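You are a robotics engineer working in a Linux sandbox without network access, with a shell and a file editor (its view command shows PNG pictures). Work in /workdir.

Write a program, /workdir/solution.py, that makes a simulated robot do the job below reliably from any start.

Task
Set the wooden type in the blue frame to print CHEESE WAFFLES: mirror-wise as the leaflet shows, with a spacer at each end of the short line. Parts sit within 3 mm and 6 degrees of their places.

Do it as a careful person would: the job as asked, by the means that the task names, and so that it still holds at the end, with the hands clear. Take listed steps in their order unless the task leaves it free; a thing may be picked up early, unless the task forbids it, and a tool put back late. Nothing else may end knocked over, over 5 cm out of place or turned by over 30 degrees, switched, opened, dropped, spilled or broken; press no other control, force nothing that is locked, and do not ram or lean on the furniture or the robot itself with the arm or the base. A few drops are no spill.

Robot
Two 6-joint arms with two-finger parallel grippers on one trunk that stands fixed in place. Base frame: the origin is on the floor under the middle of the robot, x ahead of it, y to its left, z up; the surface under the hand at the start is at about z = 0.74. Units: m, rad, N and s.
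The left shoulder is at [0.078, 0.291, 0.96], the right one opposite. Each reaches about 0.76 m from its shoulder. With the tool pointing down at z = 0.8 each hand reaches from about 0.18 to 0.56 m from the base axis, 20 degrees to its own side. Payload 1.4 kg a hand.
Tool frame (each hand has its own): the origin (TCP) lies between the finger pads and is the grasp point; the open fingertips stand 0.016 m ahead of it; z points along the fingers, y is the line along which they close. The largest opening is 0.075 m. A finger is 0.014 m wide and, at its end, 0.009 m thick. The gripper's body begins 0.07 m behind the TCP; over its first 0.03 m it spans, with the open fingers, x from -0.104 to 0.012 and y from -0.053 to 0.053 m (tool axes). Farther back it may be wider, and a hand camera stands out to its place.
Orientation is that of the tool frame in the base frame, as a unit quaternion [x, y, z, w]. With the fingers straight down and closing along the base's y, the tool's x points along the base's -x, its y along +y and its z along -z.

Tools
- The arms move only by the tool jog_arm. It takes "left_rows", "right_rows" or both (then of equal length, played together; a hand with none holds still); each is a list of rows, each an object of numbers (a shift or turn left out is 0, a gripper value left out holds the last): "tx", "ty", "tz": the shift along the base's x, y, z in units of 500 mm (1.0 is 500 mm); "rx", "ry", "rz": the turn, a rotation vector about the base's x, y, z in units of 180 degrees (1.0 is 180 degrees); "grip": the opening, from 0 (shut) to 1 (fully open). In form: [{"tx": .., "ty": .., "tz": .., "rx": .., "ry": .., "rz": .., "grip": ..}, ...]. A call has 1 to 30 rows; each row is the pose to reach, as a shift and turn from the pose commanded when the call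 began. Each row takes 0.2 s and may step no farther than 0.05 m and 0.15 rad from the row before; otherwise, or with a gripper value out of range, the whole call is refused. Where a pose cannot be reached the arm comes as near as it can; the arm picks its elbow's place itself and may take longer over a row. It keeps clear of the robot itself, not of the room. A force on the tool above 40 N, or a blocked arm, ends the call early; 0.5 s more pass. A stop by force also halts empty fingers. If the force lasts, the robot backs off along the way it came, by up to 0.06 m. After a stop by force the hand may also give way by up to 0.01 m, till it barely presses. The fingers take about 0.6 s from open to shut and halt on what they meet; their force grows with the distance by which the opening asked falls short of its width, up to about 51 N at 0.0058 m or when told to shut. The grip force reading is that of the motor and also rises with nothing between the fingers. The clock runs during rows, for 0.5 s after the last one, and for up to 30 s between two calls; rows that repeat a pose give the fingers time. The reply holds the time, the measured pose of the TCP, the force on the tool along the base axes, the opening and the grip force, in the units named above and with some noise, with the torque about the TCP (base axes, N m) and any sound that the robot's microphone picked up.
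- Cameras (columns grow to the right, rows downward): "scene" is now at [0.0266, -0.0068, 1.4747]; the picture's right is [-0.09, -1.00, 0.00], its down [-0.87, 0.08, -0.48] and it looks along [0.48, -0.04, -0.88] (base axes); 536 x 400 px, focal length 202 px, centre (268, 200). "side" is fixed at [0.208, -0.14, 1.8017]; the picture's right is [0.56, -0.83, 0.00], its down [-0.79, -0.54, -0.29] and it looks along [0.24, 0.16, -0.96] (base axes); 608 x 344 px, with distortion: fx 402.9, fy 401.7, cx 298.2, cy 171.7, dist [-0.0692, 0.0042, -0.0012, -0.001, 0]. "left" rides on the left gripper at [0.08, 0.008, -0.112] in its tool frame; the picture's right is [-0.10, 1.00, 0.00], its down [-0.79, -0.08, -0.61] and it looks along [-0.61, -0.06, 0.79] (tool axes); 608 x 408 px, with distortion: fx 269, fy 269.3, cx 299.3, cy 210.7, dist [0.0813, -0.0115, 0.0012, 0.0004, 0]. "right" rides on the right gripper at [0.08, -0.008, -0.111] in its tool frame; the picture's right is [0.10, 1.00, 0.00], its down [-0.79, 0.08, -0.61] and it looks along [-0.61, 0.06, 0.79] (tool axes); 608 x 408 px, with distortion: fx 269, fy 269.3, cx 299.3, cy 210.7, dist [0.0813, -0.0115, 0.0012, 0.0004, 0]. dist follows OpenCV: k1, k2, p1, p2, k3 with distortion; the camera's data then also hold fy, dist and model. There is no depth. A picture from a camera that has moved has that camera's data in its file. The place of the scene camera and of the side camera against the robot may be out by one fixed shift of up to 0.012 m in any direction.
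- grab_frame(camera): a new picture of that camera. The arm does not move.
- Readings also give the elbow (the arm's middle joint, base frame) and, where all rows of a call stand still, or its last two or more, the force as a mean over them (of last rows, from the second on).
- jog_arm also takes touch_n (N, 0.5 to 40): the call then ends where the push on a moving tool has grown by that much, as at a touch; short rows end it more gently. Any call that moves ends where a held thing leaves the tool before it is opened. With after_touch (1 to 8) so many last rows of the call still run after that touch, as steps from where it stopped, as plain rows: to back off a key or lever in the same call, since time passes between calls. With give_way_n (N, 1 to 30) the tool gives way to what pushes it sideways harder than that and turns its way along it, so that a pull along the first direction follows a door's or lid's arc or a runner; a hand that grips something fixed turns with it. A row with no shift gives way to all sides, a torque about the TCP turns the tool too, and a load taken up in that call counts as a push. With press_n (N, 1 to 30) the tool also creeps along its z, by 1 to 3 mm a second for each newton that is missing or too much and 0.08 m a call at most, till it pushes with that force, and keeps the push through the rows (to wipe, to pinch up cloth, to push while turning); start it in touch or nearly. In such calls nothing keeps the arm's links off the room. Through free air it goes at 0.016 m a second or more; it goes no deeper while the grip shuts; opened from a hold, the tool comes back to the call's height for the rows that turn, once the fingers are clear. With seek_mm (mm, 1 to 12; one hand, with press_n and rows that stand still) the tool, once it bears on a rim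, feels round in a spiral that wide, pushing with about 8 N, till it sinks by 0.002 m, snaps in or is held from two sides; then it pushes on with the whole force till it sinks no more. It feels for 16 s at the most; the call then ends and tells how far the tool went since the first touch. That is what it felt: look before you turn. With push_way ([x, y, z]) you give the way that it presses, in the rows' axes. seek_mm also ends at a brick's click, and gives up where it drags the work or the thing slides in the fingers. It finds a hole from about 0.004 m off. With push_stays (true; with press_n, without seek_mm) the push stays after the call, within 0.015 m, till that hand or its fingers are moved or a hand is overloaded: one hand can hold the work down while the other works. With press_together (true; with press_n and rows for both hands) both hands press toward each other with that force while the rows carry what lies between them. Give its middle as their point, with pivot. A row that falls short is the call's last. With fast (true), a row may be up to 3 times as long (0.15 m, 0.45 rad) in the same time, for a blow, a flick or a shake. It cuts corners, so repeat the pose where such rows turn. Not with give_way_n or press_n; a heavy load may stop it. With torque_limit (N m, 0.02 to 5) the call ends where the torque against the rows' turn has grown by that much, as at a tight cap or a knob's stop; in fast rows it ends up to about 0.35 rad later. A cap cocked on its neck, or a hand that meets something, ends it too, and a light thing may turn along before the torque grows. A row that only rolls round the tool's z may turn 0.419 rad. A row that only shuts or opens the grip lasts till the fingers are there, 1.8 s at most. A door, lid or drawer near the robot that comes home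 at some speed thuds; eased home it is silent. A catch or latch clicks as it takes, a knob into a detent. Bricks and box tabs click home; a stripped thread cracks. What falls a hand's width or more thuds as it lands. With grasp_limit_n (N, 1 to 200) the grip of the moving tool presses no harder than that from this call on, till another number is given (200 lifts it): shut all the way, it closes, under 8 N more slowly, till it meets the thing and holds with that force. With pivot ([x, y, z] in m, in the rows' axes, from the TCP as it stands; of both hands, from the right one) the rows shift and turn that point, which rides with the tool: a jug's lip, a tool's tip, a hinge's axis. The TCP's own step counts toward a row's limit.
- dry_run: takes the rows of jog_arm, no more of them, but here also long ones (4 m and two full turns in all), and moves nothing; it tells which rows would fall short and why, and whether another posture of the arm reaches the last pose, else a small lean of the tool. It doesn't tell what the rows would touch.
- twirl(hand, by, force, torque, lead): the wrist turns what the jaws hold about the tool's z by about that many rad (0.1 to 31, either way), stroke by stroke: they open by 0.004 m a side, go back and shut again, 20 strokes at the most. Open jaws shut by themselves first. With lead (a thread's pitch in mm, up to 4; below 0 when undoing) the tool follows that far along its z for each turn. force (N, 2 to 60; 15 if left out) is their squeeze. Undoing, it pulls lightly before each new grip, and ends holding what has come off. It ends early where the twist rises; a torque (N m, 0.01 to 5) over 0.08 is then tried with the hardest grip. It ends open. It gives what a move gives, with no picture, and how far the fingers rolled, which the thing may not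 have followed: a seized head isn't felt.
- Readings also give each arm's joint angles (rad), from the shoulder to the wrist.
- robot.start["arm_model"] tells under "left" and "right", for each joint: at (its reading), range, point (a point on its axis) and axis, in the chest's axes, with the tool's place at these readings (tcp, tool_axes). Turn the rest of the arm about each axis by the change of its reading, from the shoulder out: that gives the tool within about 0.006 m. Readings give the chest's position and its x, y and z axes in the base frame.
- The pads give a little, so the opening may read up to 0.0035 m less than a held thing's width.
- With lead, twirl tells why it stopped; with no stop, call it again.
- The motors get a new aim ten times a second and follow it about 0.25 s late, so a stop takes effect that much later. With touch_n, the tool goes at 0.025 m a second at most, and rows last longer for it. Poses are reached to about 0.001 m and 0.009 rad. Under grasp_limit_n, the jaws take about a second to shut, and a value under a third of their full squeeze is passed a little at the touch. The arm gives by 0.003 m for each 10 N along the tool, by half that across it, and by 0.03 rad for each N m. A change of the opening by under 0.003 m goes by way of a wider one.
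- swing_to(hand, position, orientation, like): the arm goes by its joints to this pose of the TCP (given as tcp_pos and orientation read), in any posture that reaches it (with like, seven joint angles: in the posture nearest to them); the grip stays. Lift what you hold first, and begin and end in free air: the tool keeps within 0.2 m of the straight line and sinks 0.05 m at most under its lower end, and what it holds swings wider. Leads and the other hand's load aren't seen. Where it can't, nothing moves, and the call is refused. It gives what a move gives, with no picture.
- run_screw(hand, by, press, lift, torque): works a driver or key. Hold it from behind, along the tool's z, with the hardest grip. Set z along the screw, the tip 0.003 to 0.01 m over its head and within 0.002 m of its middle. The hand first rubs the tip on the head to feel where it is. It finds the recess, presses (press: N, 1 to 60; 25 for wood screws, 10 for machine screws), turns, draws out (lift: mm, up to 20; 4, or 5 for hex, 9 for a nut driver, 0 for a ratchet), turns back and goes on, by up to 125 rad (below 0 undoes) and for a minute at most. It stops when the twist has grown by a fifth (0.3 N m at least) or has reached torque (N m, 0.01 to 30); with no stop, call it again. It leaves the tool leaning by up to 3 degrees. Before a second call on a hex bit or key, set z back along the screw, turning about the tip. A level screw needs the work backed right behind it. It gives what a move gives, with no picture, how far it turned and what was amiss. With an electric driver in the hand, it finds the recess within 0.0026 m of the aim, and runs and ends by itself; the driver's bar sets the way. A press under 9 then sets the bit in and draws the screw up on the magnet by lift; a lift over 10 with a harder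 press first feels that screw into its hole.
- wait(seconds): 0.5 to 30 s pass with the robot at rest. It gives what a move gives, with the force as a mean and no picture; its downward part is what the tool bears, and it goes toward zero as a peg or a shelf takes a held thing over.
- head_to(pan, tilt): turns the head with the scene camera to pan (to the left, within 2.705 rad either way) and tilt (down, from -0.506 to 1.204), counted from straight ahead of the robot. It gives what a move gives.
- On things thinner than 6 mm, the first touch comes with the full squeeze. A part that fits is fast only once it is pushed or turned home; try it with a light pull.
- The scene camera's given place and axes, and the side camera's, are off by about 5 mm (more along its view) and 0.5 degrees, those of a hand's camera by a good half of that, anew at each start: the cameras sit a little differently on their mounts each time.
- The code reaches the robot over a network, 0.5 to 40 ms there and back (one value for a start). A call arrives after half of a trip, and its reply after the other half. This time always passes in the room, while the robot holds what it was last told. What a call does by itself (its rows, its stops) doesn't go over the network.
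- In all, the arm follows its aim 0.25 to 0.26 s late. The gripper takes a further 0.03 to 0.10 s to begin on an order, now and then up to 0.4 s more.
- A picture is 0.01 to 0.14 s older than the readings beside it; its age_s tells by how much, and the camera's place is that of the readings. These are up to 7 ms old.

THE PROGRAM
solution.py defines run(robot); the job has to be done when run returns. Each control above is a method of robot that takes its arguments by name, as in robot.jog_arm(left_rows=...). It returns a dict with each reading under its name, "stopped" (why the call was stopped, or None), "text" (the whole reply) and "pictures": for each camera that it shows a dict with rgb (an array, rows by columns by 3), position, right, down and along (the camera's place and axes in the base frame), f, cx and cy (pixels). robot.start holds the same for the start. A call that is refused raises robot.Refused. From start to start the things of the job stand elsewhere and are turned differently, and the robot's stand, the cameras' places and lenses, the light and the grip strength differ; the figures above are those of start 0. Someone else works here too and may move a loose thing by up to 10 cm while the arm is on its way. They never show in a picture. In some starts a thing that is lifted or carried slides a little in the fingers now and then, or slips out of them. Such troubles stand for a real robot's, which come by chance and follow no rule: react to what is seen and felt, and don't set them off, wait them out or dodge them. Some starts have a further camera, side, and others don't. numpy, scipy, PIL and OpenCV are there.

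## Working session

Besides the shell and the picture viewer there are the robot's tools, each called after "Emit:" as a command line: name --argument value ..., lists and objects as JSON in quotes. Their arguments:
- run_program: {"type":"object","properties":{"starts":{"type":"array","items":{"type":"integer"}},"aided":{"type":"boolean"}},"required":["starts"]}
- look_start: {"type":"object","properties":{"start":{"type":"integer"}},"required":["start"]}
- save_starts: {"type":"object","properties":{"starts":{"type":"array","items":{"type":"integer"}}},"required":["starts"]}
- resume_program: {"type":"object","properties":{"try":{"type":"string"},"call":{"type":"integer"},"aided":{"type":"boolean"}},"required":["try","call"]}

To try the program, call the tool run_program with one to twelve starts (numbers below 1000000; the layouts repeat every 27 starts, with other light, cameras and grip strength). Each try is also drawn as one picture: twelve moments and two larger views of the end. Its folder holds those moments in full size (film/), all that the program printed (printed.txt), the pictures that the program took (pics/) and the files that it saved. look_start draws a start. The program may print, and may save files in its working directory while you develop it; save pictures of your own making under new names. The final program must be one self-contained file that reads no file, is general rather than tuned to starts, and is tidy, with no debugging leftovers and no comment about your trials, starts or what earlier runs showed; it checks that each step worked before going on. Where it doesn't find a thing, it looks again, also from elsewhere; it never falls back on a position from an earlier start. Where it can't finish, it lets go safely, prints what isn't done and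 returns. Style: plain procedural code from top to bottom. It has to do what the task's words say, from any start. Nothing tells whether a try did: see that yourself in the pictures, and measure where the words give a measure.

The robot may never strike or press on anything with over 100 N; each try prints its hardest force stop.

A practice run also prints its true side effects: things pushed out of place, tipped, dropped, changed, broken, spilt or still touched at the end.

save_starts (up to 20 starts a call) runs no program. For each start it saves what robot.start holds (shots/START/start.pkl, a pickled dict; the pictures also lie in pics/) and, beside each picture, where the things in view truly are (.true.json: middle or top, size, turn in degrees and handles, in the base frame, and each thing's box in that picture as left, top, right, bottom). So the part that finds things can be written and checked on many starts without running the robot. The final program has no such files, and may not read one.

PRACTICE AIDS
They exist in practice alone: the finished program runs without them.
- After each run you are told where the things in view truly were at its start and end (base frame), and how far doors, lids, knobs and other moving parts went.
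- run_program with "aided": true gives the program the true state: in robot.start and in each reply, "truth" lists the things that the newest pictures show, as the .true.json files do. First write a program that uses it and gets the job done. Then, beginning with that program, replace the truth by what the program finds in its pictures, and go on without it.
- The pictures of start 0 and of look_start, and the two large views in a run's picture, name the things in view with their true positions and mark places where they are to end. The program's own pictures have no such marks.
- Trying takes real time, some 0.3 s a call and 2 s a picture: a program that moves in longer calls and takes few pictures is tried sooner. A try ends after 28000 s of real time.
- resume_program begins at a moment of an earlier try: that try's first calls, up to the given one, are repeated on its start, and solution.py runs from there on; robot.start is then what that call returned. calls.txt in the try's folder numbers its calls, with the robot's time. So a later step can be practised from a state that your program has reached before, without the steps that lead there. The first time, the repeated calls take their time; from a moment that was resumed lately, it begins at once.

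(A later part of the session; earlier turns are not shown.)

```bash
cd /workdir; wc -l src/*; cat src/10_head.py src/20_arm.py src/30_room.py
```

```text
  104 src/10_head.py
  167 src/20_arm.py
   83 src/30_room.py
  124 src/40_pic.py
  194 src/50_frame.py
  288 src/60_parts.py
   66 src/70_survey.py
  198 src/75_plan.py
  348 src/80_handle.py
   28 src/90_run.py
 1600 total
"""Sets wooden type in the blue frame so that it prints CHEESE WAFFLES.

Poses are 4x4 matrices in the base frame. A part's axes: x across its width, y to
the head of its letter, z up, with the origin in the middle of its underside. The
frame's axes: x along the slots, y to the head of the page, origin on its top face.
"""
import functools
import itertools

import cv2
import numpy as np
from scipy.optimize import least_squares
from scipy.spatial.transform import Rotation

# The lines in the leaflet's order. Each is set from right to left; '_' is a spacer.
LINES = (("_CHEESE_", 0.027), ("WAFFLES", -0.027))

TABLE, TRAY, RIM = 0.740, 0.745, 0.762
FRAME_HALF, SLOT_HALF, SLOT_DEPTH = (0.0942, 0.058), (0.0783, 0.0145), 0.010
BLOCK, SPACER, RELIEF = (0.022, 0.028, 0.022), (0.011, 0.028, 0.020), 0.0014
LEAFLET_HALF = 0.21

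UPPER, FORE, BEND, WRIST, HAND, OFFSET = 0.264, 0.252, 0.2415, 0.074, 0.166, 0.044
LOW = np.array([-2.5, -1.53, 0.45, -1.53, -1.53, -2.059])
HIGH = np.array([2.5, 2.05, 3.05, 1.53, 1.53, 2.059])
PARKED = np.array([0.0, -1.0, 2.0, 1.45, 0.0, 0.0])
BACKLASH = np.array([3.0, 1.5, 0.4, 1.2, 2.3, 1.3]) * 1e-3
FRICTION = np.array([[-7, -28, -17, -15, -16, -16], [7, 25, 14, 10, 15, 16]]) * 1e-3
SAG = np.array([0, 8, -16, 28, 0, 0]) * 1e-3
STIFFNESS = np.array([80, 80, 80, 10, 10, 10])
FULL_GAP, TIP = 0.075, 0.016


# ---------------------------------------------------------------- geometry

def shift(x, y, z):
    pose = np.eye(4)
    pose[:3, 3] = x, y, z
    return pose


def turn(axis, angle):
    pose = np.eye(4)
    i, j = (axis + 1) % 3, (axis + 2) % 3
    pose[i, i] = pose[j, j] = np.cos(angle)
    pose[j, i], pose[i, j] = np.sin(angle), -np.sin(angle)
    return pose


def twist(six):
    pose = shift(*six[:3])
    pose[:3, :3] = cv2.Rodrigues(np.array(six[3:], float))[0]
    return pose


def untwist(pose):
    return np.r_[pose[:3, 3], Rotation.from_matrix(pose[:3, :3]).as_rotvec()]


def inv(pose):
    return np.linalg.inv(pose)


def apply(pose, points):
    return np.asarray(points, float) @ pose[:3, :3].T + pose[:3, 3]


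def step(to, start):
    """Shift and rotation vector, in base axes, that lead from one pose to another."""
    spin = Rotation.from_matrix(to[:3, :3] @ start[:3, :3].T).as_rotvec()
    return np.r_[to[:3, 3] - start[:3, 3], spin]


def blend(start, to, share):
    change = step(to, start) * share
    pose = twist(np.r_[0, 0, 0, change[3:]]) @ start
    pose[:3, 3] = start[:3, 3] + change[:3]
    return pose


def heading(pose):
    return np.arctan2(pose[1, 0], pose[0, 0])


def level(x, y, z, yaw):
    return shift(x, y, z) @ turn(2, yaw)


def levelled(pose, z):
    return level(*pose[:2, 3], z, heading(pose))


def apart(a, b):
    return np.linalg.norm(a[:2, 3] - b[:2, 3])


def outside(pose, half, points):
    """How far points lie outside a level rectangle; below zero inside it."""
    return (np.abs(apply(inv(pose), points)[..., :2]) - half).max(-1)


def pointing_down(yaw, pitch=0.0, roll=0.0):
    return turn(2, yaw) @ np.diag([-1.0, 1, -1, 1]) @ turn(1, pitch) @ turn(0, roll)


# ---------------------------------------------------------------- the arms

def forward(side, q):
    return (shift(0.06, 0.3 * side, 0.96) @ turn(2, q[0]) @ shift(0.02, 0, 0) @ turn(1, q[1])
            @ shift(0, 0, UPPER) @ turn(1, q[2] - BEND) @ shift(0, 0, FORE) @ turn(1, q[3] + BEND)
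            @ shift(0, 0, WRIST) @ turn(0, q[4]) @ shift(0, 0, HAND) @ turn(2, q[5])
            @ shift(OFFSET, 0, 0))


def inverse(side, poses):
    x, z = poses[..., :3, 0], poses[..., :3, 2]
    wrist = poses[..., :3, 3] - OFFSET * x - HAND * z - (0.06, 0.3 * side, 0.96)
    swing = np.arctan2(wrist[..., 1], wrist[..., 0])
    c, s = np.cos(swing), np.sin(swing)
    lean = np.arcsin(np.clip(s * z[..., 0] - c * z[..., 1], -1, 1))
    dip = np.arctan2(c * z[..., 0] + s * z[..., 1], z[..., 2]) % (2 * np.pi)
    out = np.hypot(wrist[..., 0], wrist[..., 1]) - 0.02 - WRIST * np.sin(dip)
    up = wrist[..., 2] - WRIST * np.cos(dip)
    elbow = np.arccos(np.clip((out**2 + up**2 - UPPER**2 - FORE**2) / (2 * UPPER * FORE), -1, 1))
    shoulder = np.arctan2(out, up) - np.arctan2(FORE * np.sin(elbow), UPPER + FORE * np.cos(elbow))
    along, across = c * x[..., 0] + s * x[..., 1], c * x[..., 1] - s * x[..., 0]
    roll = np.arctan2(
        np.sin(lean) * (along * np.sin(dip) + x[..., 2] * np.cos(dip)) + across * np.cos(lean),
        along * np.cos(dip) - x[..., 2] * np.sin(dip))
    return np.stack([swing, shoulder, elbow + BEND, dip - shoulder - elbow - BEND, lean, roll], -1)


def motor_angles(reply, name, side):
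    a = reply[name + "_joint angles"]
    return np.array([-side * a[0], a[1], a[3], a[4], -side * (a[5] - np.pi / 2), -side * a[6]])


def make_arm(robot, name, side):
    mount = (shift(0.0801, 0.0079 * side, -0.1113) @ turn(1, -0.6565) @ turn(0, 0.06 * side)
             @ turn(2, np.pi / 2 + 0.082 * side))
    return dict(name=name, side=side, mount=mount, offset=np.zeros(6), sag=SAG.copy(),
                lead=FRICTION.copy(), play=np.zeros(6), command=None, gap=FULL_GAP, squeeze=0.0,
                motors=motor_angles(robot.start, name, side), parked=False)


def bias(arm, q):
    """How far the links stand from their motors' readings: fixed offsets, and sag under weight."""
    upper = q[..., 1]
    fore = upper + q[..., 2] - BEND
    dip = upper + q[..., 2] + q[..., 3]
    load = [0 * dip, np.sin(upper), np.sin(fore), np.sin(dip), np.sin(q[..., 4]) * np.cos(dip), 0 * dip]
    return arm["offset"] + arm["sag"] * np.stack(load, -1)


def links(arm):
    return arm["motors"] + arm["play"] + bias(arm, arm["motors"])


def tool_pose(arm):
    return forward(arm["side"], links(arm))


def joint_room(arm, q):
    motors = q - bias(arm, q)
    return np.minimum(np.minimum(motors - LOW, HIGH - motors).min(-1), q[..., 2] - LOW[2] + 0.05)


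def take_readings(arm, reply):
    motors = motor_angles(reply, arm["name"], arm["side"])
    arm["play"] = np.clip(arm["play"] - (motors - arm["motors"]), -BACKLASH, BACKLASH)
    arm.update(motors=motors, gap=reply[arm["name"] + "_finger_gap"], squeeze=reply[arm["name"] + "_grasp_force"])


def jog(robot, arm, changes, gap=None, **options):
    """Plays rows, given as shifts and turns from the commanded pose; False if they were cut short."""
    scaled = np.array(changes) / (0.5, 0.5, 0.5, np.pi, np.pi, np.pi)
    rows = [dict(zip(("tx", "ty", "tz", "rx", "ry", "rz"), row)) for row in scaled.tolist()]
    if gap is not None:
        rows = [dict(row, grip=min(1.0, gap / FULL_GAP)) for row in rows]
    try:
        reply = robot.jog_arm(**{arm["name"] + "_rows": rows}, **options)
    except robot.Refused:
        return False
    take_readings(arm, reply)
    return not reply["stopped"]


def swing(robot, arm, motors):
    """A move to an absolute pose, after which the commanded pose is known."""
    pose = forward(arm["side"], np.clip(motors, LOW + 0.02, HIGH - 0.02))
    quaternion = Rotation.from_matrix(pose[:3, :3]).as_quat()
    try:
        reply = robot.swing_to(hand=arm["name"], position=pose[:3, 3].tolist(), orientation=quaternion.tolist())
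    except robot.Refused:
        arm["command"] = forward(arm["side"], arm["motors"])
        return
    take_readings(arm, reply)
    arm["command"] = forward(arm["side"], arm["motors"]) if reply["stopped"] else pose


def regain(robot, arm):
    """After a move that was cut short: rise into free air and take the arm in hand again."""
    rise = np.clip(RIM + 0.075 - tool_pose(arm)[2, 3], 0, 0.07)
    jog(robot, arm, [(0, 0, rise * k / 4, 0, 0, 0) for k in (1, 2, 3, 4, 4)])
    swing(robot, arm, arm["motors"])
    jog(robot, arm, [np.zeros(6)])


def follow(robot, arm, path, gap=None, touching=False):
    """Runs through link angles, one set a row. Each motor is led ahead by its joint's friction
    and backlash; the lead is learnt from where the free moves come to rest."""
    side, start = arm["side"], links(arm)
    path = np.array(path)
    still = np.abs(path - start).max(0) < 0.0012
    way, poses = np.sign(path[-1] - start), []
    for before, q in zip(np.r_[[start], path], path):
        way = np.where(np.abs(q - before) > 3e-4, np.sign(q - before), way)
        moving = q - bias(arm, q) + way * BACKLASH + np.where(way > 0, arm["lead"][1], arm["lead"][0])
        aim = np.clip(np.where(still, arm["motors"] + arm["lead"].mean(0), moving), LOW + 0.004, HIGH - 0.004)
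        poses.append(forward(side, aim))
    poses.append(poses[-1])
    arm["parked"], done = False, True
    for first in range(0, len(poses), 30):
        batch = poses[first:first + 30]
        strides = np.array([step(b, a) for a, b in zip([arm["command"]] + batch, batch)])
        fast = (np.linalg.norm(strides.reshape(-1, 2, 3), axis=2) > (0.048, 0.145)).any()
        done = jog(robot, arm, [step(pose, arm["command"]) for pose in batch], gap, fast=bool(fast))
        arm["command"] = batch[-1]
        if not done:
            break
    if not done or (np.abs(step(forward(side, path[-1]), tool_pose(arm))) > (0.035,) * 3 + (0.15,) * 3).any():
        regain(robot, arm)
        return False
    if not touching and path[-1, 1] > PARKED[1] + 0.3 and np.abs(aim - arm["motors"]).max() < 0.07:
        for j in np.flatnonzero((path[-1] - path[max(0, len(path) - 6)]) * way > 0.008):
            lead = arm["lead"][int(way[j] > 0)]
            lead[j] += 0.4 * np.clip(aim[j] - arm["motors"][j] - lead[j], -0.02, 0.02)
    return True


def eased(rows):
    return (1 - np.cos(np.pi * np.arange(1, rows + 1) / rows)) / 2


def straight(arm, start, to, pace=0.015):
    """Link angles along a straight line of the tool."""
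    change = step(to, start)
    rows = int(max(np.linalg.norm(change[:3]) / pace, np.linalg.norm(change[3:]) / (4.5 * pace))) + 2
    return list(inverse(arm["side"], np.array([blend(start, to, share) for share in eased(rows)])))


def go_straight(robot, arm, to, gap=None, touching=False, pace=0.015):
    return follow(robot, arm, straight(arm, tool_pose(arm), to, pace), gap, touching)


def relax(robot, arm):
    """Takes back the aim to where the arm stands, so that it neither presses nor creeps."""
    return follow(robot, arm, [links(arm)], touching=True)


def pushing(arm, pose, force):
    """The aim at which the soft arm, when something holds it at a pose, pushes there with a force."""
    side, q = arm["side"], inverse(arm["side"], pose)
    tips = np.array([apply(forward(side, q + nudge), (0, 0, TIP)) for nudge in np.eye(7, 6, -1) * 1e-5])
    return forward(side, q + (tips[1:] - tips[0]) / 1e-5 @ force / STIFFNESS)


def set_gap(robot, arm, gap):
    if not jog(robot, arm, [np.zeros(6)], gap):
        regain(robot, arm)


# ---------------------------------------------------------------- keeping clear

# Balls (x, y, z, radius) in the tool frame that enclose the camera, the gripper's body and the wrist.
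HAND_BALLS = np.array(
    [(0.085, y, -0.122, 0.028) for y in (-0.012, 0.012)] + [(0.04, 0, -0.13, 0.03)]
    + [(x, y, -0.087, 0.02) for x in (-0.087, -0.046, -0.005) for y in (-0.045, 0, 0.045)]
    + [(-0.044, 0, z, 0.042) for z in (-0.13, -0.18, -0.24)] + [(-0.03, 0, -0.045, 0.025)])


def clearance(job, arm, poses):
    """The least distance of the hand, at each of these poses, from what stands in the room."""
    at = HAND_BALLS[:, :3] @ np.swapaxes(poses[..., :3, :3], -1, -2) + poses[..., None, :3, 3]
    x, y, z = np.moveaxis(at, -1, 0)
    behind, along, _ = np.moveaxis(apply(inv(job["leaflet"]), at), -1, 0)
    leaflet = np.maximum.reduce([0.34 * (z - TABLE) - 0.94 * behind, np.abs(along) - LEAFLET_HALF - 0.02,
                                 z - TABLE - 0.32])
    plate = np.maximum.reduce([x - 0.18, np.abs(y) - 0.42, np.abs(z - 0.9) - 0.03])
    other_hand = np.maximum.reduce([x - 0.24, y * arm["side"] + 0.22, 1.03 - z])
    roller = np.maximum(job["left"] - y, z - TABLE - 0.08)
    gaps = [z - TRAY - 0.005, y - job["wall"], leaflet, plate, other_hand, roller, job["left"] + 0.14 - y]
    low = z.min() < RIM + 0.06
    for pose, reach in standing(job) if low else ():
        gaps.append(np.maximum(np.hypot(x - pose[0, 3], y - pose[1, 3]) - reach, z - RIM - 0.013))
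    return (np.minimum.reduce(gaps) - HAND_BALLS[:, 3]).min(-1)


def standing(job):
    """What stands on the table, as upright cylinders."""
    halves = [(job["frame"] @ shift(x, 0, 0), 0.075) for x in (-0.045, 0.045)]
    return halves + [(part["pose"], 0.02) for part in job["parts"]]


def allowed(job, arm, poses, margin=0.006, room=0.05):
    q = inverse(arm["side"], poses)
    return (joint_room(arm, q) > room) & (clearance(job, arm, poses) > margin)


def sweep(arm, start, to):
    """A joint-space path that is raised wherever the tool would dip under its two ends."""
    side = arm["side"]
    first, last = forward(side, start), forward(side, to)
    rows = int(max(np.linalg.norm(step(last, first)[:3]) / 0.04, np.abs(to - start).max() / 0.16)) + 3
    path = []
    for share in eased(rows):
        q = start + (to - start) * share
        dip = min(first[2, 3], last[2, 3]) - forward(side, q)[2, 3]
        raised = inverse(side, shift(0, 0, max(dip, 0)) @ forward(side, q))
        path.append(raised if joint_room(arm, raised) > 0.02 else q)
    return path


def travel(robot, job, arm, to, gap=None):
    """Takes a hand through free air to these link angles; the other arm is parked first."""
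    for other in job["arms"]:
        if other is not arm and not other["parked"]:
            park(robot, job, other)
    start, routes = links(arm), []
    middle = (start + to) / 2
    drawn_in = [np.r_[q[0], -0.05, 1.6, 1.35, 0, q[5]] for q in (start, middle, to)]
    for stops in ([], drawn_in[1:2], drawn_in[::2]):
        ends = [start] + stops + [to]
        path = [q for a, b in zip(ends, ends[1:]) for q in sweep(arm, a, b)]
        poses = np.array([forward(arm["side"], q) for q in [start] + path])
        gaps = clearance(job, arm, poses)
        worst = min(gaps.min() - min(gaps[0], gaps[-1], 0.015),
                    poses[:, 2, 3].min() - min(poses[0, 2, 3], poses[-1, 2, 3]))
        routes.append((min(worst + 0.005, 0), -len(routes), path))
    return follow(robot, arm, max(routes)[2], gap)


def go(robot, job, arm, pose, gap=None):
    return travel(robot, job, arm, inverse(arm["side"], pose), gap)


def park(robot, job, arm):
    arm["parked"] = True
    others = dict(job, arms=[arm])
    for _ in range(3):
        if travel(robot, others, arm, PARKED + bias(arm, PARKED)):
            break
    arm["parked"] = True
```

```bash
cd /workdir; cat src/75_plan.py src/80_handle.py src/90_run.py
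```

```text
# ---------------------------------------------------------------- planning

GRIP_HEIGHT, CARRY, SPARE_GAP, SQUEEZE = 0.013, RIM + 0.035, 0.013, 40
LEAN, ASIDE = 0.28, 0.012
PAD = np.concatenate([np.linspace(FINGER[i], FINGER[j], 40) * (1, 0, 1) for i, j in ((2, 1), (3, 5))])


def make_places():
    """Each part's place in the frame, in the order of setting, packed against the right end of its slot."""
    places = []
    for text, y in LINES:
        edge = SLOT_HALF[0]
        for index, kind in enumerate(text):
            width = SHAPES[kind]["size"][0]
            places.append(dict(kind=kind, pose=shift(edge - width / 2, y, -SLOT_DEPTH), first=index == 0,
                               last=index == len(text) - 1, filled=False,
                               name=f"{'spacer' if kind == '_' else kind} (place {index + 1} of {text.strip('_')})"))
            edge -= width
    return places


def make_grip(kind, quarter, pitch, yaw=0.0, roll=0.0, short=0.0, beside=False):
    """A way to hold a part: the tool's pose in the part's axes, the width held, and how awkward it is.
    With a neighbour beside its place, the fingers are drawn away from the part's right face; at the
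    end of the arm's reach they stop short of its middle."""
    size, axis, flat = SHAPES[kind]["size"], 1 - quarter % 2, pitch < -0.6
    facing = turn(2, quarter * np.pi / 2 + yaw)
    tool = facing @ pointing_down(0, pitch, roll)
    closing = np.abs(tool[:3, 1])
    skew, opening = np.arctan2(closing[1 - axis], closing[axis]), closing @ (*size[:2], 0.012) + SPARE_GAP
    lowest, highest = 0.005 + closing[2] * (opening / 2 + 0.003), size[2] - 0.007 - closing[2] * size[axis] / 2
    height = np.median([lowest, highest, GRIP_HEIGHT - 0.004 * flat])
    pad = apply(tool, PAD)
    rise = height - pad[:, 2].min()
    pad = pad[pad[:, 2] + rise < BLOCK[2] + 0.001]
    middle = (pad.min(0) + pad.max(0)) / 2 + short * facing[:3, 0]
    shy = max(pad[:, 0].max() - middle[0] + 0.0018 - size[0] / 2, 0) * beside
    tool = shift(-middle[0] - shy, -middle[1], rise) @ tool
    hover = shift(0, 0, 0.05 if flat else 0.055 + 0.03 * max(-pitch - 0.3, 0)) @ tool @ shift(0, 0, -0.015 * flat)
    cost = (abs(pitch) * (0.7 if pitch < 0 else 1) + 2 * skew + 4 * skew**2 + 3.5 * abs(roll) + 60 * shy
            + 300 * max(lowest - highest, 0) + short * (100 + 600 * skew) + 0.1 * (quarter % 2))
    return dict(tool=tool, hover=hover, width=size[axis], axis=axis, flat=flat, opening=opening, cost=cost)


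@functools.lru_cache(None)
def fetching_grips(kind):
    """The grips with which a part can be taken from an awkward place to a better one."""
    yaws = np.arange(-4, 5) * 0.175
    stances = list(itertools.product(range(4), (0.3, 0, -0.2, -0.4, -0.55, -0.68, -0.78, -0.86, -0.93), yaws,
                                     (0, -0.16, 0.16, -0.32, 0.32)))
    stances += itertools.product(range(4), (-0.86, -0.93), yaws, (0,), (0.005, 0.01, 0.015))
    return [make_grip(kind, *stance) for stance in stances]


def squared(held, axis):
    """A part's pose in the tool's axes once the pads have turned it square to them and centred it."""
    across = held[:3, axis] * np.sign(held[1, axis])
    spin = np.cross(across, (0, 1, 0)) / np.sinc(np.arccos(min(across[1], 1)) / np.pi)
    centre = apply(held, (0, 0, GRIP_HEIGHT + 0.004))
    return shift(*centre * (1, 0, 1)) @ twist(np.r_[0, 0, 0, spin]) @ shift(*-centre) @ held


def strain(job, arm, poses):
    """What it costs to bring the tool to poses: infinite out of reach, and rising near the joints' limits,
    with a stretched elbow, near obstacles, and where an attempt has failed."""
    q, cost = inverse(arm["side"], poses), np.full(poses.shape[:-2], np.inf)
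    room = joint_room(arm, q)
    reached = room > 0.03
    if reached.any():
        gap = clearance(job, arm, poses[reached])
        cost[reached] = (3 * np.maximum(0.25 - room[reached], 0) + np.interp(q[reached][:, 2], (0.5, 0.75, 1), (3, 0.5, 0))
                         + np.interp(gap, (-0.012, 0, 0.012), (4, 0.7, 0), left=np.inf))
    for side, pose in job["failed"]:
        near = np.linalg.norm(poses[..., :3, 3] - pose[:3, 3], axis=-1) < 0.025
        alike = (poses[..., :3, :3] * pose[:3, :3]).sum((-1, -2)) > 1 + 2 * np.cos(0.25)
        cost += near * (0.15 + (0.2 + 0.5 * alike) * (side == arm["side"]))
    return cost


def crowding(job, poses, opening, own):
    """What it costs to lower the open fingers near other parts, the frame, the leaflet or a tray's outer wall."""
    outline = [(x, side * (opening / 2 + y), z) for side in (-1, 1) for y in (0, 0.009)
               for x, z in ((0.007, TIP), (0, TIP), (-0.007, TIP), (-0.016, 0.003))]
    points = np.array(outline) @ np.swapaxes(poses[..., :3, :3], -1, -2) + poses[..., None, :3, 3]
    boxes = [(job["frame"], FRAME_HALF), (job["leaflet"] @ shift(0.08, 0, 0), (0.07, LEAFLET_HALF))]
    boxes += [(part["pose"], np.array(SHAPES[part["kind"]]["size"][:2]) / 2) for part in job["parts"] if part is not own]
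    gap = np.min([outside(*box, points) for box in boxes], (0, -1))
    low = points[..., 2].min(-1) < TABLE + GRIP_HEIGHT + 0.002
    for tray in job["trays"]:
        gap = np.where(low, np.minimum(gap, outside(*tray, points).min(-1).clip(-0.002)), gap)
    return 250 * np.maximum(0.004 - gap, 0)


def grip_cost(job, arm, grip, poses, own):
    """What it costs to pick up or put down a part that stands at these poses."""
    tools = poses @ grip["tool"]
    cost = np.maximum(strain(job, arm, tools), strain(job, arm, poses @ grip["hover"]))
    if np.isfinite(cost).any():
        cost[np.isfinite(cost)] += crowding(job, tools[np.isfinite(cost)], grip["opening"], own)
    return cost


def leaning(frame, place, wall, x, y, z, lean):
    """A part's pose over its place, leaning toward one wall of the slot. Its lowest edge lies x from
    its place along the slot, y beyond that wall and z above the rim."""
    return (frame @ place["pose"] @ shift(x, wall * (SLOT_HALF[1] + y), SLOT_DEPTH + z)
            @ turn(0, -wall * lean) @ shift(0, -wall * BLOCK[1] / 2, 0))


def entry_cost(job, arm, place, tool):
    """What it costs to set a part that is held in this way, and the wall toward which it had better lean."""
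    costs = [(strain(job, arm, np.array([leaning(job["frame"], place, wall, 0, 0, z, lean) @ tool for z, lean in
                                         ((0.035, LEAN), (-0.004, LEAN), (-0.007, 0), (0.01, 0))])).max(), wall)
             for wall in (1, -1)]
    return min(costs)


def setting_grips(job, place):
    """The arms and grips with which a part can be set in a place, each with its cost."""
    ways = []
    for arm, quarter, pitch in itertools.product(job["arms"], (0, 2), (-0.42, -0.28, -0.14, 0, 0.15, 0.3)):
        grip = make_grip(place["kind"], quarter, pitch, beside=not place["first"])
        ways.append((grip["cost"] + 1.5 * entry_cost(job, arm, place, grip["tool"])[0], arm, grip))
    return [way for way in ways if np.isfinite(way[0])]


def ways_round(kind):
    return (0, np.pi) if kind in EITHER_WAY else (0,)


def free_spots(job, own):
    """Level places on the table or in a tray, well away from rims and from everything that stands there."""
    spots = (job["frame"][:3, 3] + plane(np.arange(-0.07, 0.15, 0.015), np.arange(-0.36, 0.36, 0.015), 0)).reshape(-1, 3)
    margins = [outside(job["frame"], FRAME_HALF, spots) - 0.005, -apply(inv(job["leaflet"]), spots)[:, 0] - 0.02]
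    margins += [np.abs(outside(*tray, spots)) - 0.008 for tray in job["trays"]]
    margins += [np.linalg.norm(spots[:, :2] - part["pose"][:2, 3], axis=1) - 0.024
                for part in job["parts"] if part is not own]
    margin = np.min(margins, 0)
    spots = [(*spot[:2], floor_under(job, spot)) for spot in spots[margin > 0.022]]
    return spots, 40 * np.maximum(0.036 - margin[margin > 0.022], 0)


def stopovers(job, place, own):
    """Poses on free spots, each with the cost of taking a part from there to its place."""
    spots, tightness = free_spots(job, own)
    poses = np.array([level(*spot, yaw) for spot in spots for yaw in np.radians(np.arange(0, 360, 15))]).reshape(-1, 4, 4)
    onward = np.full(len(poses), np.inf)
    for (cost, arm, grip), yaw in itertools.product(sorted(setting_grips(job, place), key=lambda way: way[0])[:5],
                                                    ways_round(place["kind"])):
        onward = np.minimum(onward, cost + grip_cost(job, arm, grip, poses @ turn(2, yaw), own))
    return poses, onward + np.repeat(tightness, 24)


def carrying(held, gap):
    """The grip in which a part is being held."""
    return dict(tool=inv(held), hover=shift(0, 0, 0.05) @ inv(held), opening=gap + SPARE_GAP)


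def best_stopover(job, arm, grip, own, origin, poses, onward):
    """The best pose in which to put down a part that is held in this way, and its cost. Where none can be
    reached, it is the pose from which the part came."""
    poses, onward = np.r_[[origin], poses], np.r_[30, np.minimum(onward, 20)]
    cost = grip_cost(job, arm, grip, poses, own) + onward + np.linalg.norm((poses - origin)[:, :3, 3], axis=1)
    return cost.min(), poses[cost.argmin()]


def fetching_plans(job, place, part):
    """Ways to take a part to a stopover, from which a new grip gets it to its place."""
    grips, plans = fetching_grips(place["kind"]), []
    poses, onward = stopovers(job, place, part)
    tools = part["pose"] @ np.array([grip["tool"] for grip in grips])
    for arm in job["arms"]:
        least = strain(job, arm, tools) + [grip["cost"] for grip in grips]
        costs = {i: grips[i]["cost"] + grip_cost(job, arm, grips[i], part["pose"][None], part)[0]
                 for i in np.argsort(least)[:60] if np.isfinite(least[i])}
        for i in sorted(costs, key=costs.get)[:4]:
            carried = carrying(squared(inv(grips[i]["tool"]), grips[i]["axis"]), grips[i]["width"])
            rest = best_stopover(job, arm, carried, part, part["pose"], poses, onward)[0]
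            plans.append(dict(cost=0.8 + costs[i] + rest, arm=arm, grip=grips[i], part=part, pose=part["pose"], direct=False))
    return plans


def choose(job, place):
    """The cheapest way to get a fitting part to a place: at once, or by a stopover and a new grip."""
    def total(plan):
        return plan["cost"] + plan["part"]["doubt"]

    parts, plans = [part for part in job["parts"] if part["kind"] == place["kind"]], []
    for (cost, arm, grip), part, yaw in itertools.product(setting_grips(job, place), parts, ways_round(place["kind"])):
        pose = part["pose"] @ turn(2, yaw)
        plans.append(dict(cost=cost + grip_cost(job, arm, grip, pose[None], part)[0],
                          arm=arm, grip=grip, part=part, pose=pose, direct=True))
    for part in sorted(parts, key=lambda part: part["doubt"]):
        if min(map(total, plans), default=np.inf) > 1 + part["doubt"]:
            plans += fetching_plans(job, place, part)
    return min([plan for plan in plans if np.isfinite(plan["cost"])], key=total, default=None)


# ---------------------------------------------------------------- picking up and putting down

def through(arm, poses, pace):
    """Link angles along straight lines from the first of these poses through the others."""
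    return [q for a, b in zip(poses, poses[1:]) for q in straight(arm, a, b, pace)]


def settle(robot, arm, pose, tolerance):
    """Moves on till the joints' readings put the tool at a pose."""
    for _ in range(3):
        miss = step(pose, tool_pose(arm))
        note("   settle", (miss * 1e3).round(1))
        if np.abs(miss[:3]).max() < tolerance:
            break
        if not go_straight(robot, arm, pose):
            return False
    return True


def rise(robot, arm, height):
    return go_straight(robot, arm, shift(0, 0, height) @ tool_pose(arm))


def holding(arm):
    return arm["gap"] > 0.006 and arm["squeeze"] > 12


def forget(job, part):
    job["parts"] = [other for other in job["parts"] if other is not part]


def find_again(robot, job, pose):
    search(robot, job, pose[:2, 3], (0.12, 0.12), 2)


def widest_opening(job, grip, pose, own):
    """As much more opening than a grip needs as the things around the part leave room for."""
    openings = [min(grip["opening"] + more, FULL_GAP) for more in (0.010, 0.005, 0)]
    return min(openings, key=lambda opening: crowding(job, (pose @ grip["tool"])[None], opening, own)[0])


def lookout(job, arm, grip, pose):
    """Where to look at a part from: just over it. A hand that lies flat is rolled so that its camera comes up."""
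    hover = pose @ grip["hover"]
    if not grip["flat"]:
        return hover
    poses = np.array([hover @ shift(-OFFSET, 0, 0) @ turn(2, roll) @ shift(OFFSET, 0, 0) for roll in (0, -0.8, 0.8, -1.25, 1.25)])
    return poses[(strain(job, arm, poses) + crowding(dict(job, parts=[]), poses, FULL_GAP, None) + (3, 1, 1, 0, 0)).argmin()]


def close_look(robot, job, plan):
    """Hovers over the planned part and measures its pose; None if it stands otherwise than planned."""
    arm, grip, part, pose = plan["arm"], plan["grip"], plan["part"], plan["pose"]
    if not go(robot, job, arm, lookout(job, arm, grip, pose), widest_opening(job, grip, pose, part)):
        return None
    pic = look(robot, job, arm)
    forget(job, part)
    others = notice(job, pic, pose[:2, 3])
    seen = pinpoint(pic, part["kind"], pose)
    keep("fit", pic=pic, kind=part["kind"], guess=pose, fit=None if seen is None else dict(pose=seen), arm=arm, job=job, stage="hover")
    if seen is None:
        note("not seen", part["kind"], pose[:3, 3])
        if not any(other["kind"] == part["kind"] and apart(other["pose"], pose) < 0.11 and other["doubt"] < 1 for other in others):
            find_again(robot, job, pose)
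        return None
    job["parts"] = [other for other in job["parts"] if apart(other["pose"], seen) > 0.016]
    part.update(pose=levelled(seen, pose[2, 3]), score=1.3)
    job["parts"].append(part)
    if apart(seen, pose) > 0.015 or seen[:3, 0] @ pose[:3, 0] < np.cos(0.25):
        return None
    return seen if np.isfinite(grip_cost(job, arm, grip, part["pose"][None], part)[0]) else None


def close_on(robot, arm, tool, opening):
    """Brings the fingers down round a part, lining them up just over it, and shuts them."""
    over = shift(0, 0, 0.017) @ tool
    if not (go_straight(robot, arm, over, opening, pace=0.012) and settle(robot, arm, over, 0.003)
            and go_straight(robot, arm, tool, pace=0.008)):
        return False
    if step(tool, tool_pose(arm))[2] < -0.007 or not (settle(robot, arm, tool, 0.002) and relax(robot, arm)):
        note("  blocked", (step(tool, tool_pose(arm)) * 1e3).round(1))
        return False
    if jog(robot, arm, [np.zeros(6)], 0, grasp_limit_n=SQUEEZE) and jog(robot, arm, [np.zeros(6)] * 2):
        return holding(arm)
    jog(robot, arm, [np.zeros(6)], opening)
    regain(robot, arm)
    return False


def pick(robot, job, plan):
    """Takes up the planned part and returns its pose in the tool's axes, or None."""
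< truncated lines 292-296 >
...rt)
    shut = close_on(robot, arm, tool, opening)
    note("  gripped", arm["gap"] * 1e3, (step(tool, tool_pose(arm)) * 1e3).round(1))
    square = -0.0026 < arm["gap"] - grip["width"] < 0
    aslant = 0 <= arm["gap"] - grip["width"] < grip["opening"] - grip["width"] - SPARE_GAP + 0.002
    if not (shut and (square or aslant and not plan["direct"])):
        note("BADGRIP")
        set_gap(robot, arm, opening)
        go_straight(robot, arm, pose @ grip["hover"])
        return None
    held = inv(tool_pose(arm)) @ pose
    forget(job, part)
    go_straight(robot, arm, shift(0, 0, CARRY - pose[2, 3]) @ tool_pose(arm) @ shift(0, 0, -0.015 * grip["flat"]))
    return squared(held, grip["axis"]) if square else held


def put_down(robot, job, arm, place, held, origin):
    """Stands the held part on a free spot, turned so that it can be taken to its place from there."""
    grip = carrying(held, arm["gap"])
    for _ in range(4):
        pose = best_stopover(job, arm, grip, None, origin, *stopovers(job, place, None))[1]
        tool = pose @ grip["tool"]
        if go(robot, job, arm, shift(0, 0, CARRY - pose[2, 3]) @ tool) and holding(arm):
            notice(job, hide(look(robot, job, arm), place["kind"], tool_pose(arm) @ held), pose[:2, 3])
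            if all(apart(part["pose"], pose) > 0.04 or part["doubt"] > 1 for part in job["parts"]):
                break
        else:
            job["failed"].append((arm["side"], tool))
        if not holding(arm):
            return False
    go_straight(robot, arm, shift(0, 0, -0.002) @ tool, touching=True, pace=0.01)
    note("  put", (step(tool, tool_pose(arm)) * 1e3).round(1), pose[:3, 3])
    job["parts"].append(dict(kind=place["kind"], pose=levelled(tool_pose(arm) @ held, pose[2, 3]), score=1, doubt=0))
    relax(robot, arm)
    set_gap(robot, arm, grip["opening"])
    rise(robot, arm, 0.05)
    return True


# ---------------------------------------------------------------- setting

def locate_frame(job, pic, guess, spread=0.004):
    """The frame's pose in a picture, with the type that is already set masked out."""
    for place in job["places"]:
        if place["filled"]:
            pic = hide(pic, place["kind"], guess @ place["pose"])
    fit = fit_frame(pic, guess, np.multiply(spread, (1, 1, 0.5, 2.5, 2.5, 5)), (16, 10, 6, 4, 3), 45)
    return fit and pic["pose"] @ fit["pose"]


def view_frame(robot, job, arm):
    """Looks at the whole frame from above; returns the picture and the frame's pose in it, or None."""
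    aims = job["frame"][:3, 3] + plane((-0.08, -0.04, 0), arm["side"] * np.array((0, 0.04, 0.08)), 0).reshape(-1, 3)
    poses, seen = vantages(robot, job, arm, aims, apply(job["frame"], OUTER_EDGES[::8, :3]), 0.035)
    eyes = apply(inv(job["frame"]), (poses @ arm["mount"])[:, :3, 3])
    merit = seen.mean(1) - np.linalg.norm((eyes - (0, 0, 0.2)) * (0.7, 1.5, 1), axis=1)
    for pose in poses[np.argsort(-merit - 0.05 * job["dice"].random(len(poses)))[:3]]:
        if go(robot, job, arm, pose, None if holding(arm) else FULL_GAP):
            pic = look(robot, job, arm)
            frame = locate_frame(job, pic, job["frame"])
            if frame is None:
                frame = locate_frame(job, pic, match_frame(pic, job["frame"], 0.12, 0.8)[1], 0.008)
            if frame is not None:
                job["frame"] = levelled(frame, RIM)
                return pic, frame
    return None


def letter_match(pic, pose, kind):
    """How well a block's letter shows near the place that its pose gives, and how far off it is."""
    span = np.arange(-27, 28) / 1000
    view = sample(pic["rgb"][..., 0].copy(), project(pic, apply(pose, plane(span, span, SHAPES[kind]["height"]))))
    ink, mean, square = (cv2.matchTemplate(image, np.float32(weights.reshape(37, 37)), cv2.TM_CCORR) for image, weights in
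                         ((view, INK_FILTERS[list(GLYPHS).index(kind), 0]), (view, FACE[0]), (view**2, FACE[0])))
    scores = cv2.resize(ink / np.sqrt(np.maximum(square - mean**2, 0) + 60), None, fx=5, fy=5, interpolation=cv2.INTER_LANCZOS4)
    row, column = np.unravel_index(scores.argmax(), scores.shape)
    return scores.max(), (column - 47) * 0.0002, (row - 47) * 0.0002


def standing_off(pic, frame, place):
    """How far across its slot the top of a place's part stands from the middle; None if a picture does
    not show the right part at that place."""
    kind, pose = place["kind"], frame @ place["pose"]
    if kind == "_":
        fit = fit_part(pic, kind, pose, (0.002, 0.003, 0.0007, 0.1, 0.005, 0.02), (2, 1.2, 0.6, 0, 0, 0))
        x, y, _ = apply(inv(pose) @ fit["pose"], (0, 0, SPACER[2])) if fit else (1, 1, 1)
        score = metal_share(pic, apply(pose, SPACER_FACE + (x, 0, 0))[None])[0] - 0.1
    else:
        score, x, y = letter_match(pic, pose, kind)
    note("  in place", kind, round(score, 2), round(x * 1e3, 1), round(y * 1e3, 1))
    return y if score > 0.75 and -0.0055 < x < 0.0035 and abs(y) < 0.003 else None


def enter(robot, arm, place, frame, held, wall, inset):
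    """Dips one edge of the held part into the slot, slides it to the wall, rights the part, lowers it and
    packs it up to its neighbour, pressing lightly on what guides it. If it does not go in, it is lifted clear."""
    aims = [tool_pose(arm)]

    def aim(x, y, z, lean, along=0.0, to_wall=0.0, down=0.0):
        force = frame[:3, :3] @ (along, wall * to_wall, -down)
        return pushing(arm, leaning(frame, place, wall, x, y, z, lean) @ inv(held), force)

    def press(*further):
        """Moves on through further aims, and returns where the part's lowest edge has got to."""
        aims[:] = aims[-1:] + list(further)
        if not (follow(robot, arm, through(arm, aims, 0.004), touching=True) and holding(arm)):
            return np.full(3, np.nan)
        x, y, z = apply(inv(frame @ place["pose"]) @ tool_pose(arm) @ held, (0, wall * BLOCK[1] / 2, 0))
        note("   edge", round(x * 1e3, 1), round((wall * y - SLOT_HALF[1]) * 1e3, 1), round((z - SLOT_DEPTH) * 1e3, 1))
        return np.array((x, wall * y - SLOT_HALF[1], z - SLOT_DEPTH))

    x, guide = (0.001, 0.7) if place["last"] else (-0.005, 0)
    edge = press(aim(-ASIDE, -inset, 0.004, LEAN), aim(x, -inset, 0.004, LEAN), aim(x, -inset, 0.004, LEAN, 2 * guide))
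    if edge[2] < 0.02:
        edge = press(aim(x, -inset, -0.009, LEAN, guide), aim(x, -inset, -0.009, LEAN, guide, 0, 1.5))
    dipped = edge[2]
    if dipped < 0.002:
        edge = press(aim(x, 0, dipped - 0.001, LEAN, guide, 1.8, 1.3))
        if edge[1] < 0.004:
            edge = press(aim(x, 0.001, dipped - 0.002, 0, guide, 1.6, 1.3))
        if edge[1] < 0.005:
            edge = press(aim(x, 0, -0.012, 0, guide, 0.3, 2.5))
        _, y, floor = edge
        if y < 0.005 and floor < min(dipped + 0.0015, -0.003):
            edge = press(aim(x, y, floor, 0, guide, 0, 0.8), aim(0.001, y, floor, 0, 2, 0, 0.8))
            if edge[2] < 0.01:
                edge = press(aim(edge[0], y, floor, 0, 0.5, 0, 2))
            if edge[2] < floor + 0.002:
                return True
    if edge[2] < 0.03:
        aims[:], x, y = [tool_pose(arm)], edge[0] - 0.002, min(edge[1], 0)
        press(aim(x, y, edge[2] + 0.004, 0), aim(x, y, 0.02, 0))
    return False


def insert(robot, job, arm, place, held):
    """Takes the held part to its place, sets it in, lets go of it and draws back; False if it is not in."""
    for inset in (0.004, 0.0055, 0.003):
        cost, wall = entry_cost(job, arm, place, inv(held))
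        over, near, down = (leaning(job["frame"], place, wall, x, -inset, z, LEAN) @ inv(held)
                            for x, z in ((-ASIDE, CARRY - RIM), (-ASIDE, 0.02), (0, -0.004)))
        job["failed"].append((arm["side"], down))
        if not (np.isfinite(cost) and holding(arm) and go(robot, job, arm, over) and go_straight(robot, arm, near)):
            continue
        pic, part = look(robot, job, arm), tool_pose(arm) @ held
        fit = fit_part(pic, place["kind"], part, (0.002, 0.0005, 0.002, 0.02, 0.06, 0.04))  # dev
        note("  held", fit and round(fit["explained"], 2), fit and (untwist(inv(part) @ fit["pose"]) * 1e3).round(1))
        frame = locate_frame(job, hide(pic, place["kind"], part), job["frame"])
        note("  frame", None if frame is None else (untwist(inv(job["frame"]) @ frame) * 1e3).round(1))
        keep("fit", pic=pic, kind=place["kind"], guess=part, fit=fit, arm=arm, job=job, frame=job["frame"] if frame is None else frame, stage="held", place=place)
        if frame is None:
            before = job["frame"]
            if not (rise(robot, arm, 0.03) and view_frame(robot, job, arm) and apart(before, job["frame"]) < 0.005
                    and go(robot, job, arm, over) and go_straight(robot, arm, near)):
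                continue
            frame = before
        job["frame"] = levelled(frame, RIM)
        entered = enter(robot, arm, place, frame, held, wall, inset)
        keep("in", entered=entered, wall=wall, kind=place["kind"], place=place)
        if entered and relax(robot, arm):
            set_gap(robot, arm, BLOCK[1] + SPARE_GAP)
            tool = tool_pose(arm)
            follow(robot, arm, through(arm, [tool, shift(0, 0, 0.02) @ tool, over], 0.012))
            return True
        note("  NOT IN")
    return False


def seated(robot, job, arm, place):
    """Whether the part just set stands in its place: seen from close by, or else from above."""
    pic = look(robot, job, arm)
    frame = locate_frame(job, hide(pic, place["kind"], job["frame"] @ place["pose"]), job["frame"])
    keep("fit", pic=pic, kind=place["kind"], guess=job["frame"] @ place["pose"], fit=None, arm=arm, job=job, frame=job["frame"] if frame is None else frame, stage="seated", place=place)
    if frame is not None and standing_off(pic, frame, place) is not None:
        return True
    views = (view_frame(robot, job, arm) for _ in range(1 if frame is None else 2))
    return all(view is not None and standing_off(*view, place) is not None for view in views)


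def take_out(robot, job, arm, place, held):
    """Grips a part that stands askew at its place and lifts it out; False if the fingers find nothing."""
    tool, opening = job["frame"] @ place["pose"] @ shift(-0.002, 0, 0.002) @ inv(held), BLOCK[1] + 0.024
    shut = go(robot, job, arm, shift(0, 0, 0.03) @ tool, opening) and close_on(robot, arm, tool, opening)
    if not shut:
        set_gap(robot, arm, opening)
    rise(robot, arm, 0.035)
    return shut


def tamp(robot, job, arm, place, off):
    """Presses with the shut fingers on the raised side of a part that is wedged at a slant in its slot."""
    to_end = 0.003 * np.sign(place["pose"][0, 3]) * (place["kind"] == "_")
    top = job["frame"] @ place["pose"] @ shift(to_end, -0.004 * np.sign(off), SHAPES[place["kind"]]["height"])
    stances = list(itertools.product(np.arange(8) * np.pi / 4, (0, -0.15, -0.3, -0.45, 0.15, 0.3)))
    tools = np.array([top @ pointing_down(*stance) @ shift(0, 0, -TIP) for stance in stances])
    costs = np.maximum(strain(job, arm, tools), strain(job, arm, shift(0, 0, 0.035) @ tools)) + np.abs(stances)[:, 1]
    tool = tools[costs.argmin()]
    high, over = shift(0, 0, 0.035) @ tool, shift(0, 0, 0.01) @ tool
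    if costs.min() < np.inf and go(robot, job, arm, high, 0) and go_straight(robot, arm, over) and settle(robot, arm, over, 0.002):
        follow(robot, arm, through(arm, [over, shift(0, 0, -0.003) @ tool, pushing(arm, tool, (0, 0, -4.5))], 0.004), touching=True)
        note("  tamped", place["kind"], (step(tool, tool_pose(arm)) * 1e3).round(1))
        relax(robot, arm)
        go_straight(robot, arm, high)


def proof(robot, job):
    """Looks the set type over, presses down what stands at a slant, and returns the places that are not right."""
    arm = next(arm for arm in job["arms"] if arm["side"] * job["frame"][1, 3] >= 0)
    places = faulty = [place for place in job["places"] if place["filled"]]
    for last in (False, False, False, True):
        view = view_frame(robot, job, arm) if places else None
        if view is None:
            continue
        offs = np.array([standing_off(*view, place) for place in places], float)
        offs -= np.median(offs[np.isfinite(offs)]) if np.isfinite(offs).sum() > 4 else 0
        note("PROOF", (offs * 1e3).round(1))
        faulty = [place for place, off in zip(places, offs) if not abs(off) < (0.0015 if last else 0.001)]
        if not faulty or last:
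            break
        for place, off in zip(places, offs):
            if abs(off) >= 0.001:
                tamp(robot, job, arm, place, off)
    return [place for place in job["places"] if not place["filled"] or any(place is other for other in faulty)]


def fill(robot, job, place):
    """Fetches a fitting part and sets it in a place, trying other ways where one fails."""
    job["failed"], searches = [], 0
    for _ in range(14):
        plan = choose(job, place)
        if plan is None:
            if searches == 2:
                break
            survey(robot, job, 0.1)
            searches += 1
            continue
        arm = plan["arm"]
        note("PLAN", place["kind"], arm["name"], plan["direct"], plan["cost"], np.degrees(np.arcsin(plan["grip"]["tool"][2, :2])).round(), plan["grip"]["cost"], plan["pose"][:2, 3])
        held = pick(robot, job, plan)
        if held is None:
            job["failed"].append((arm["side"], plan["pose"] @ plan["grip"]["tool"]))
            continue
        if plan["direct"] and insert(robot, job, arm, place, held):
            if seated(robot, job, arm, place):
                return True
            note("NOT SEATED")
            take_out(robot, job, arm, place, held)
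        if not (holding(arm) and put_down(robot, job, arm, place, held, plan["part"]["pose"])):
            note("DROPPED")
            find_again(robot, job, tool_pose(arm))
    return False


def run(robot):
    arms = [make_arm(robot, "left", 1), make_arm(robot, "right", -1)]
    job = dict(arms=arms, parts=[], places=make_places(), failed=[], dice=np.random.default_rng(0))
    for arm in arms:
        swing(robot, arm, PARKED)
        arm["parked"] = True
    if not any(see_room(robot, job, pan) for pan in (0, 0.3, -0.3)):
        print("Nothing is set: the frame and the leaflet were not found.")
        return
    if not any(calibrate(robot, job) for _ in range(2)):
        print("Nothing is set: the hands' cameras could not make out the frame.")
        return
    survey(robot, job)
    for place in job["places"]:
        place["filled"] = fill(robot, job, place)
        if not place["filled"]:
            break
    job["failed"] = []
    faulty = proof(robot, job)
    for arm in arms:
        if not arm["parked"]:
            park(robot, job, arm)
    if faulty:
        print("Not set, or not seen to sit right:", ", ".join(place["name"] for place in faulty))
    else:
        print("Both lines are set.")
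```

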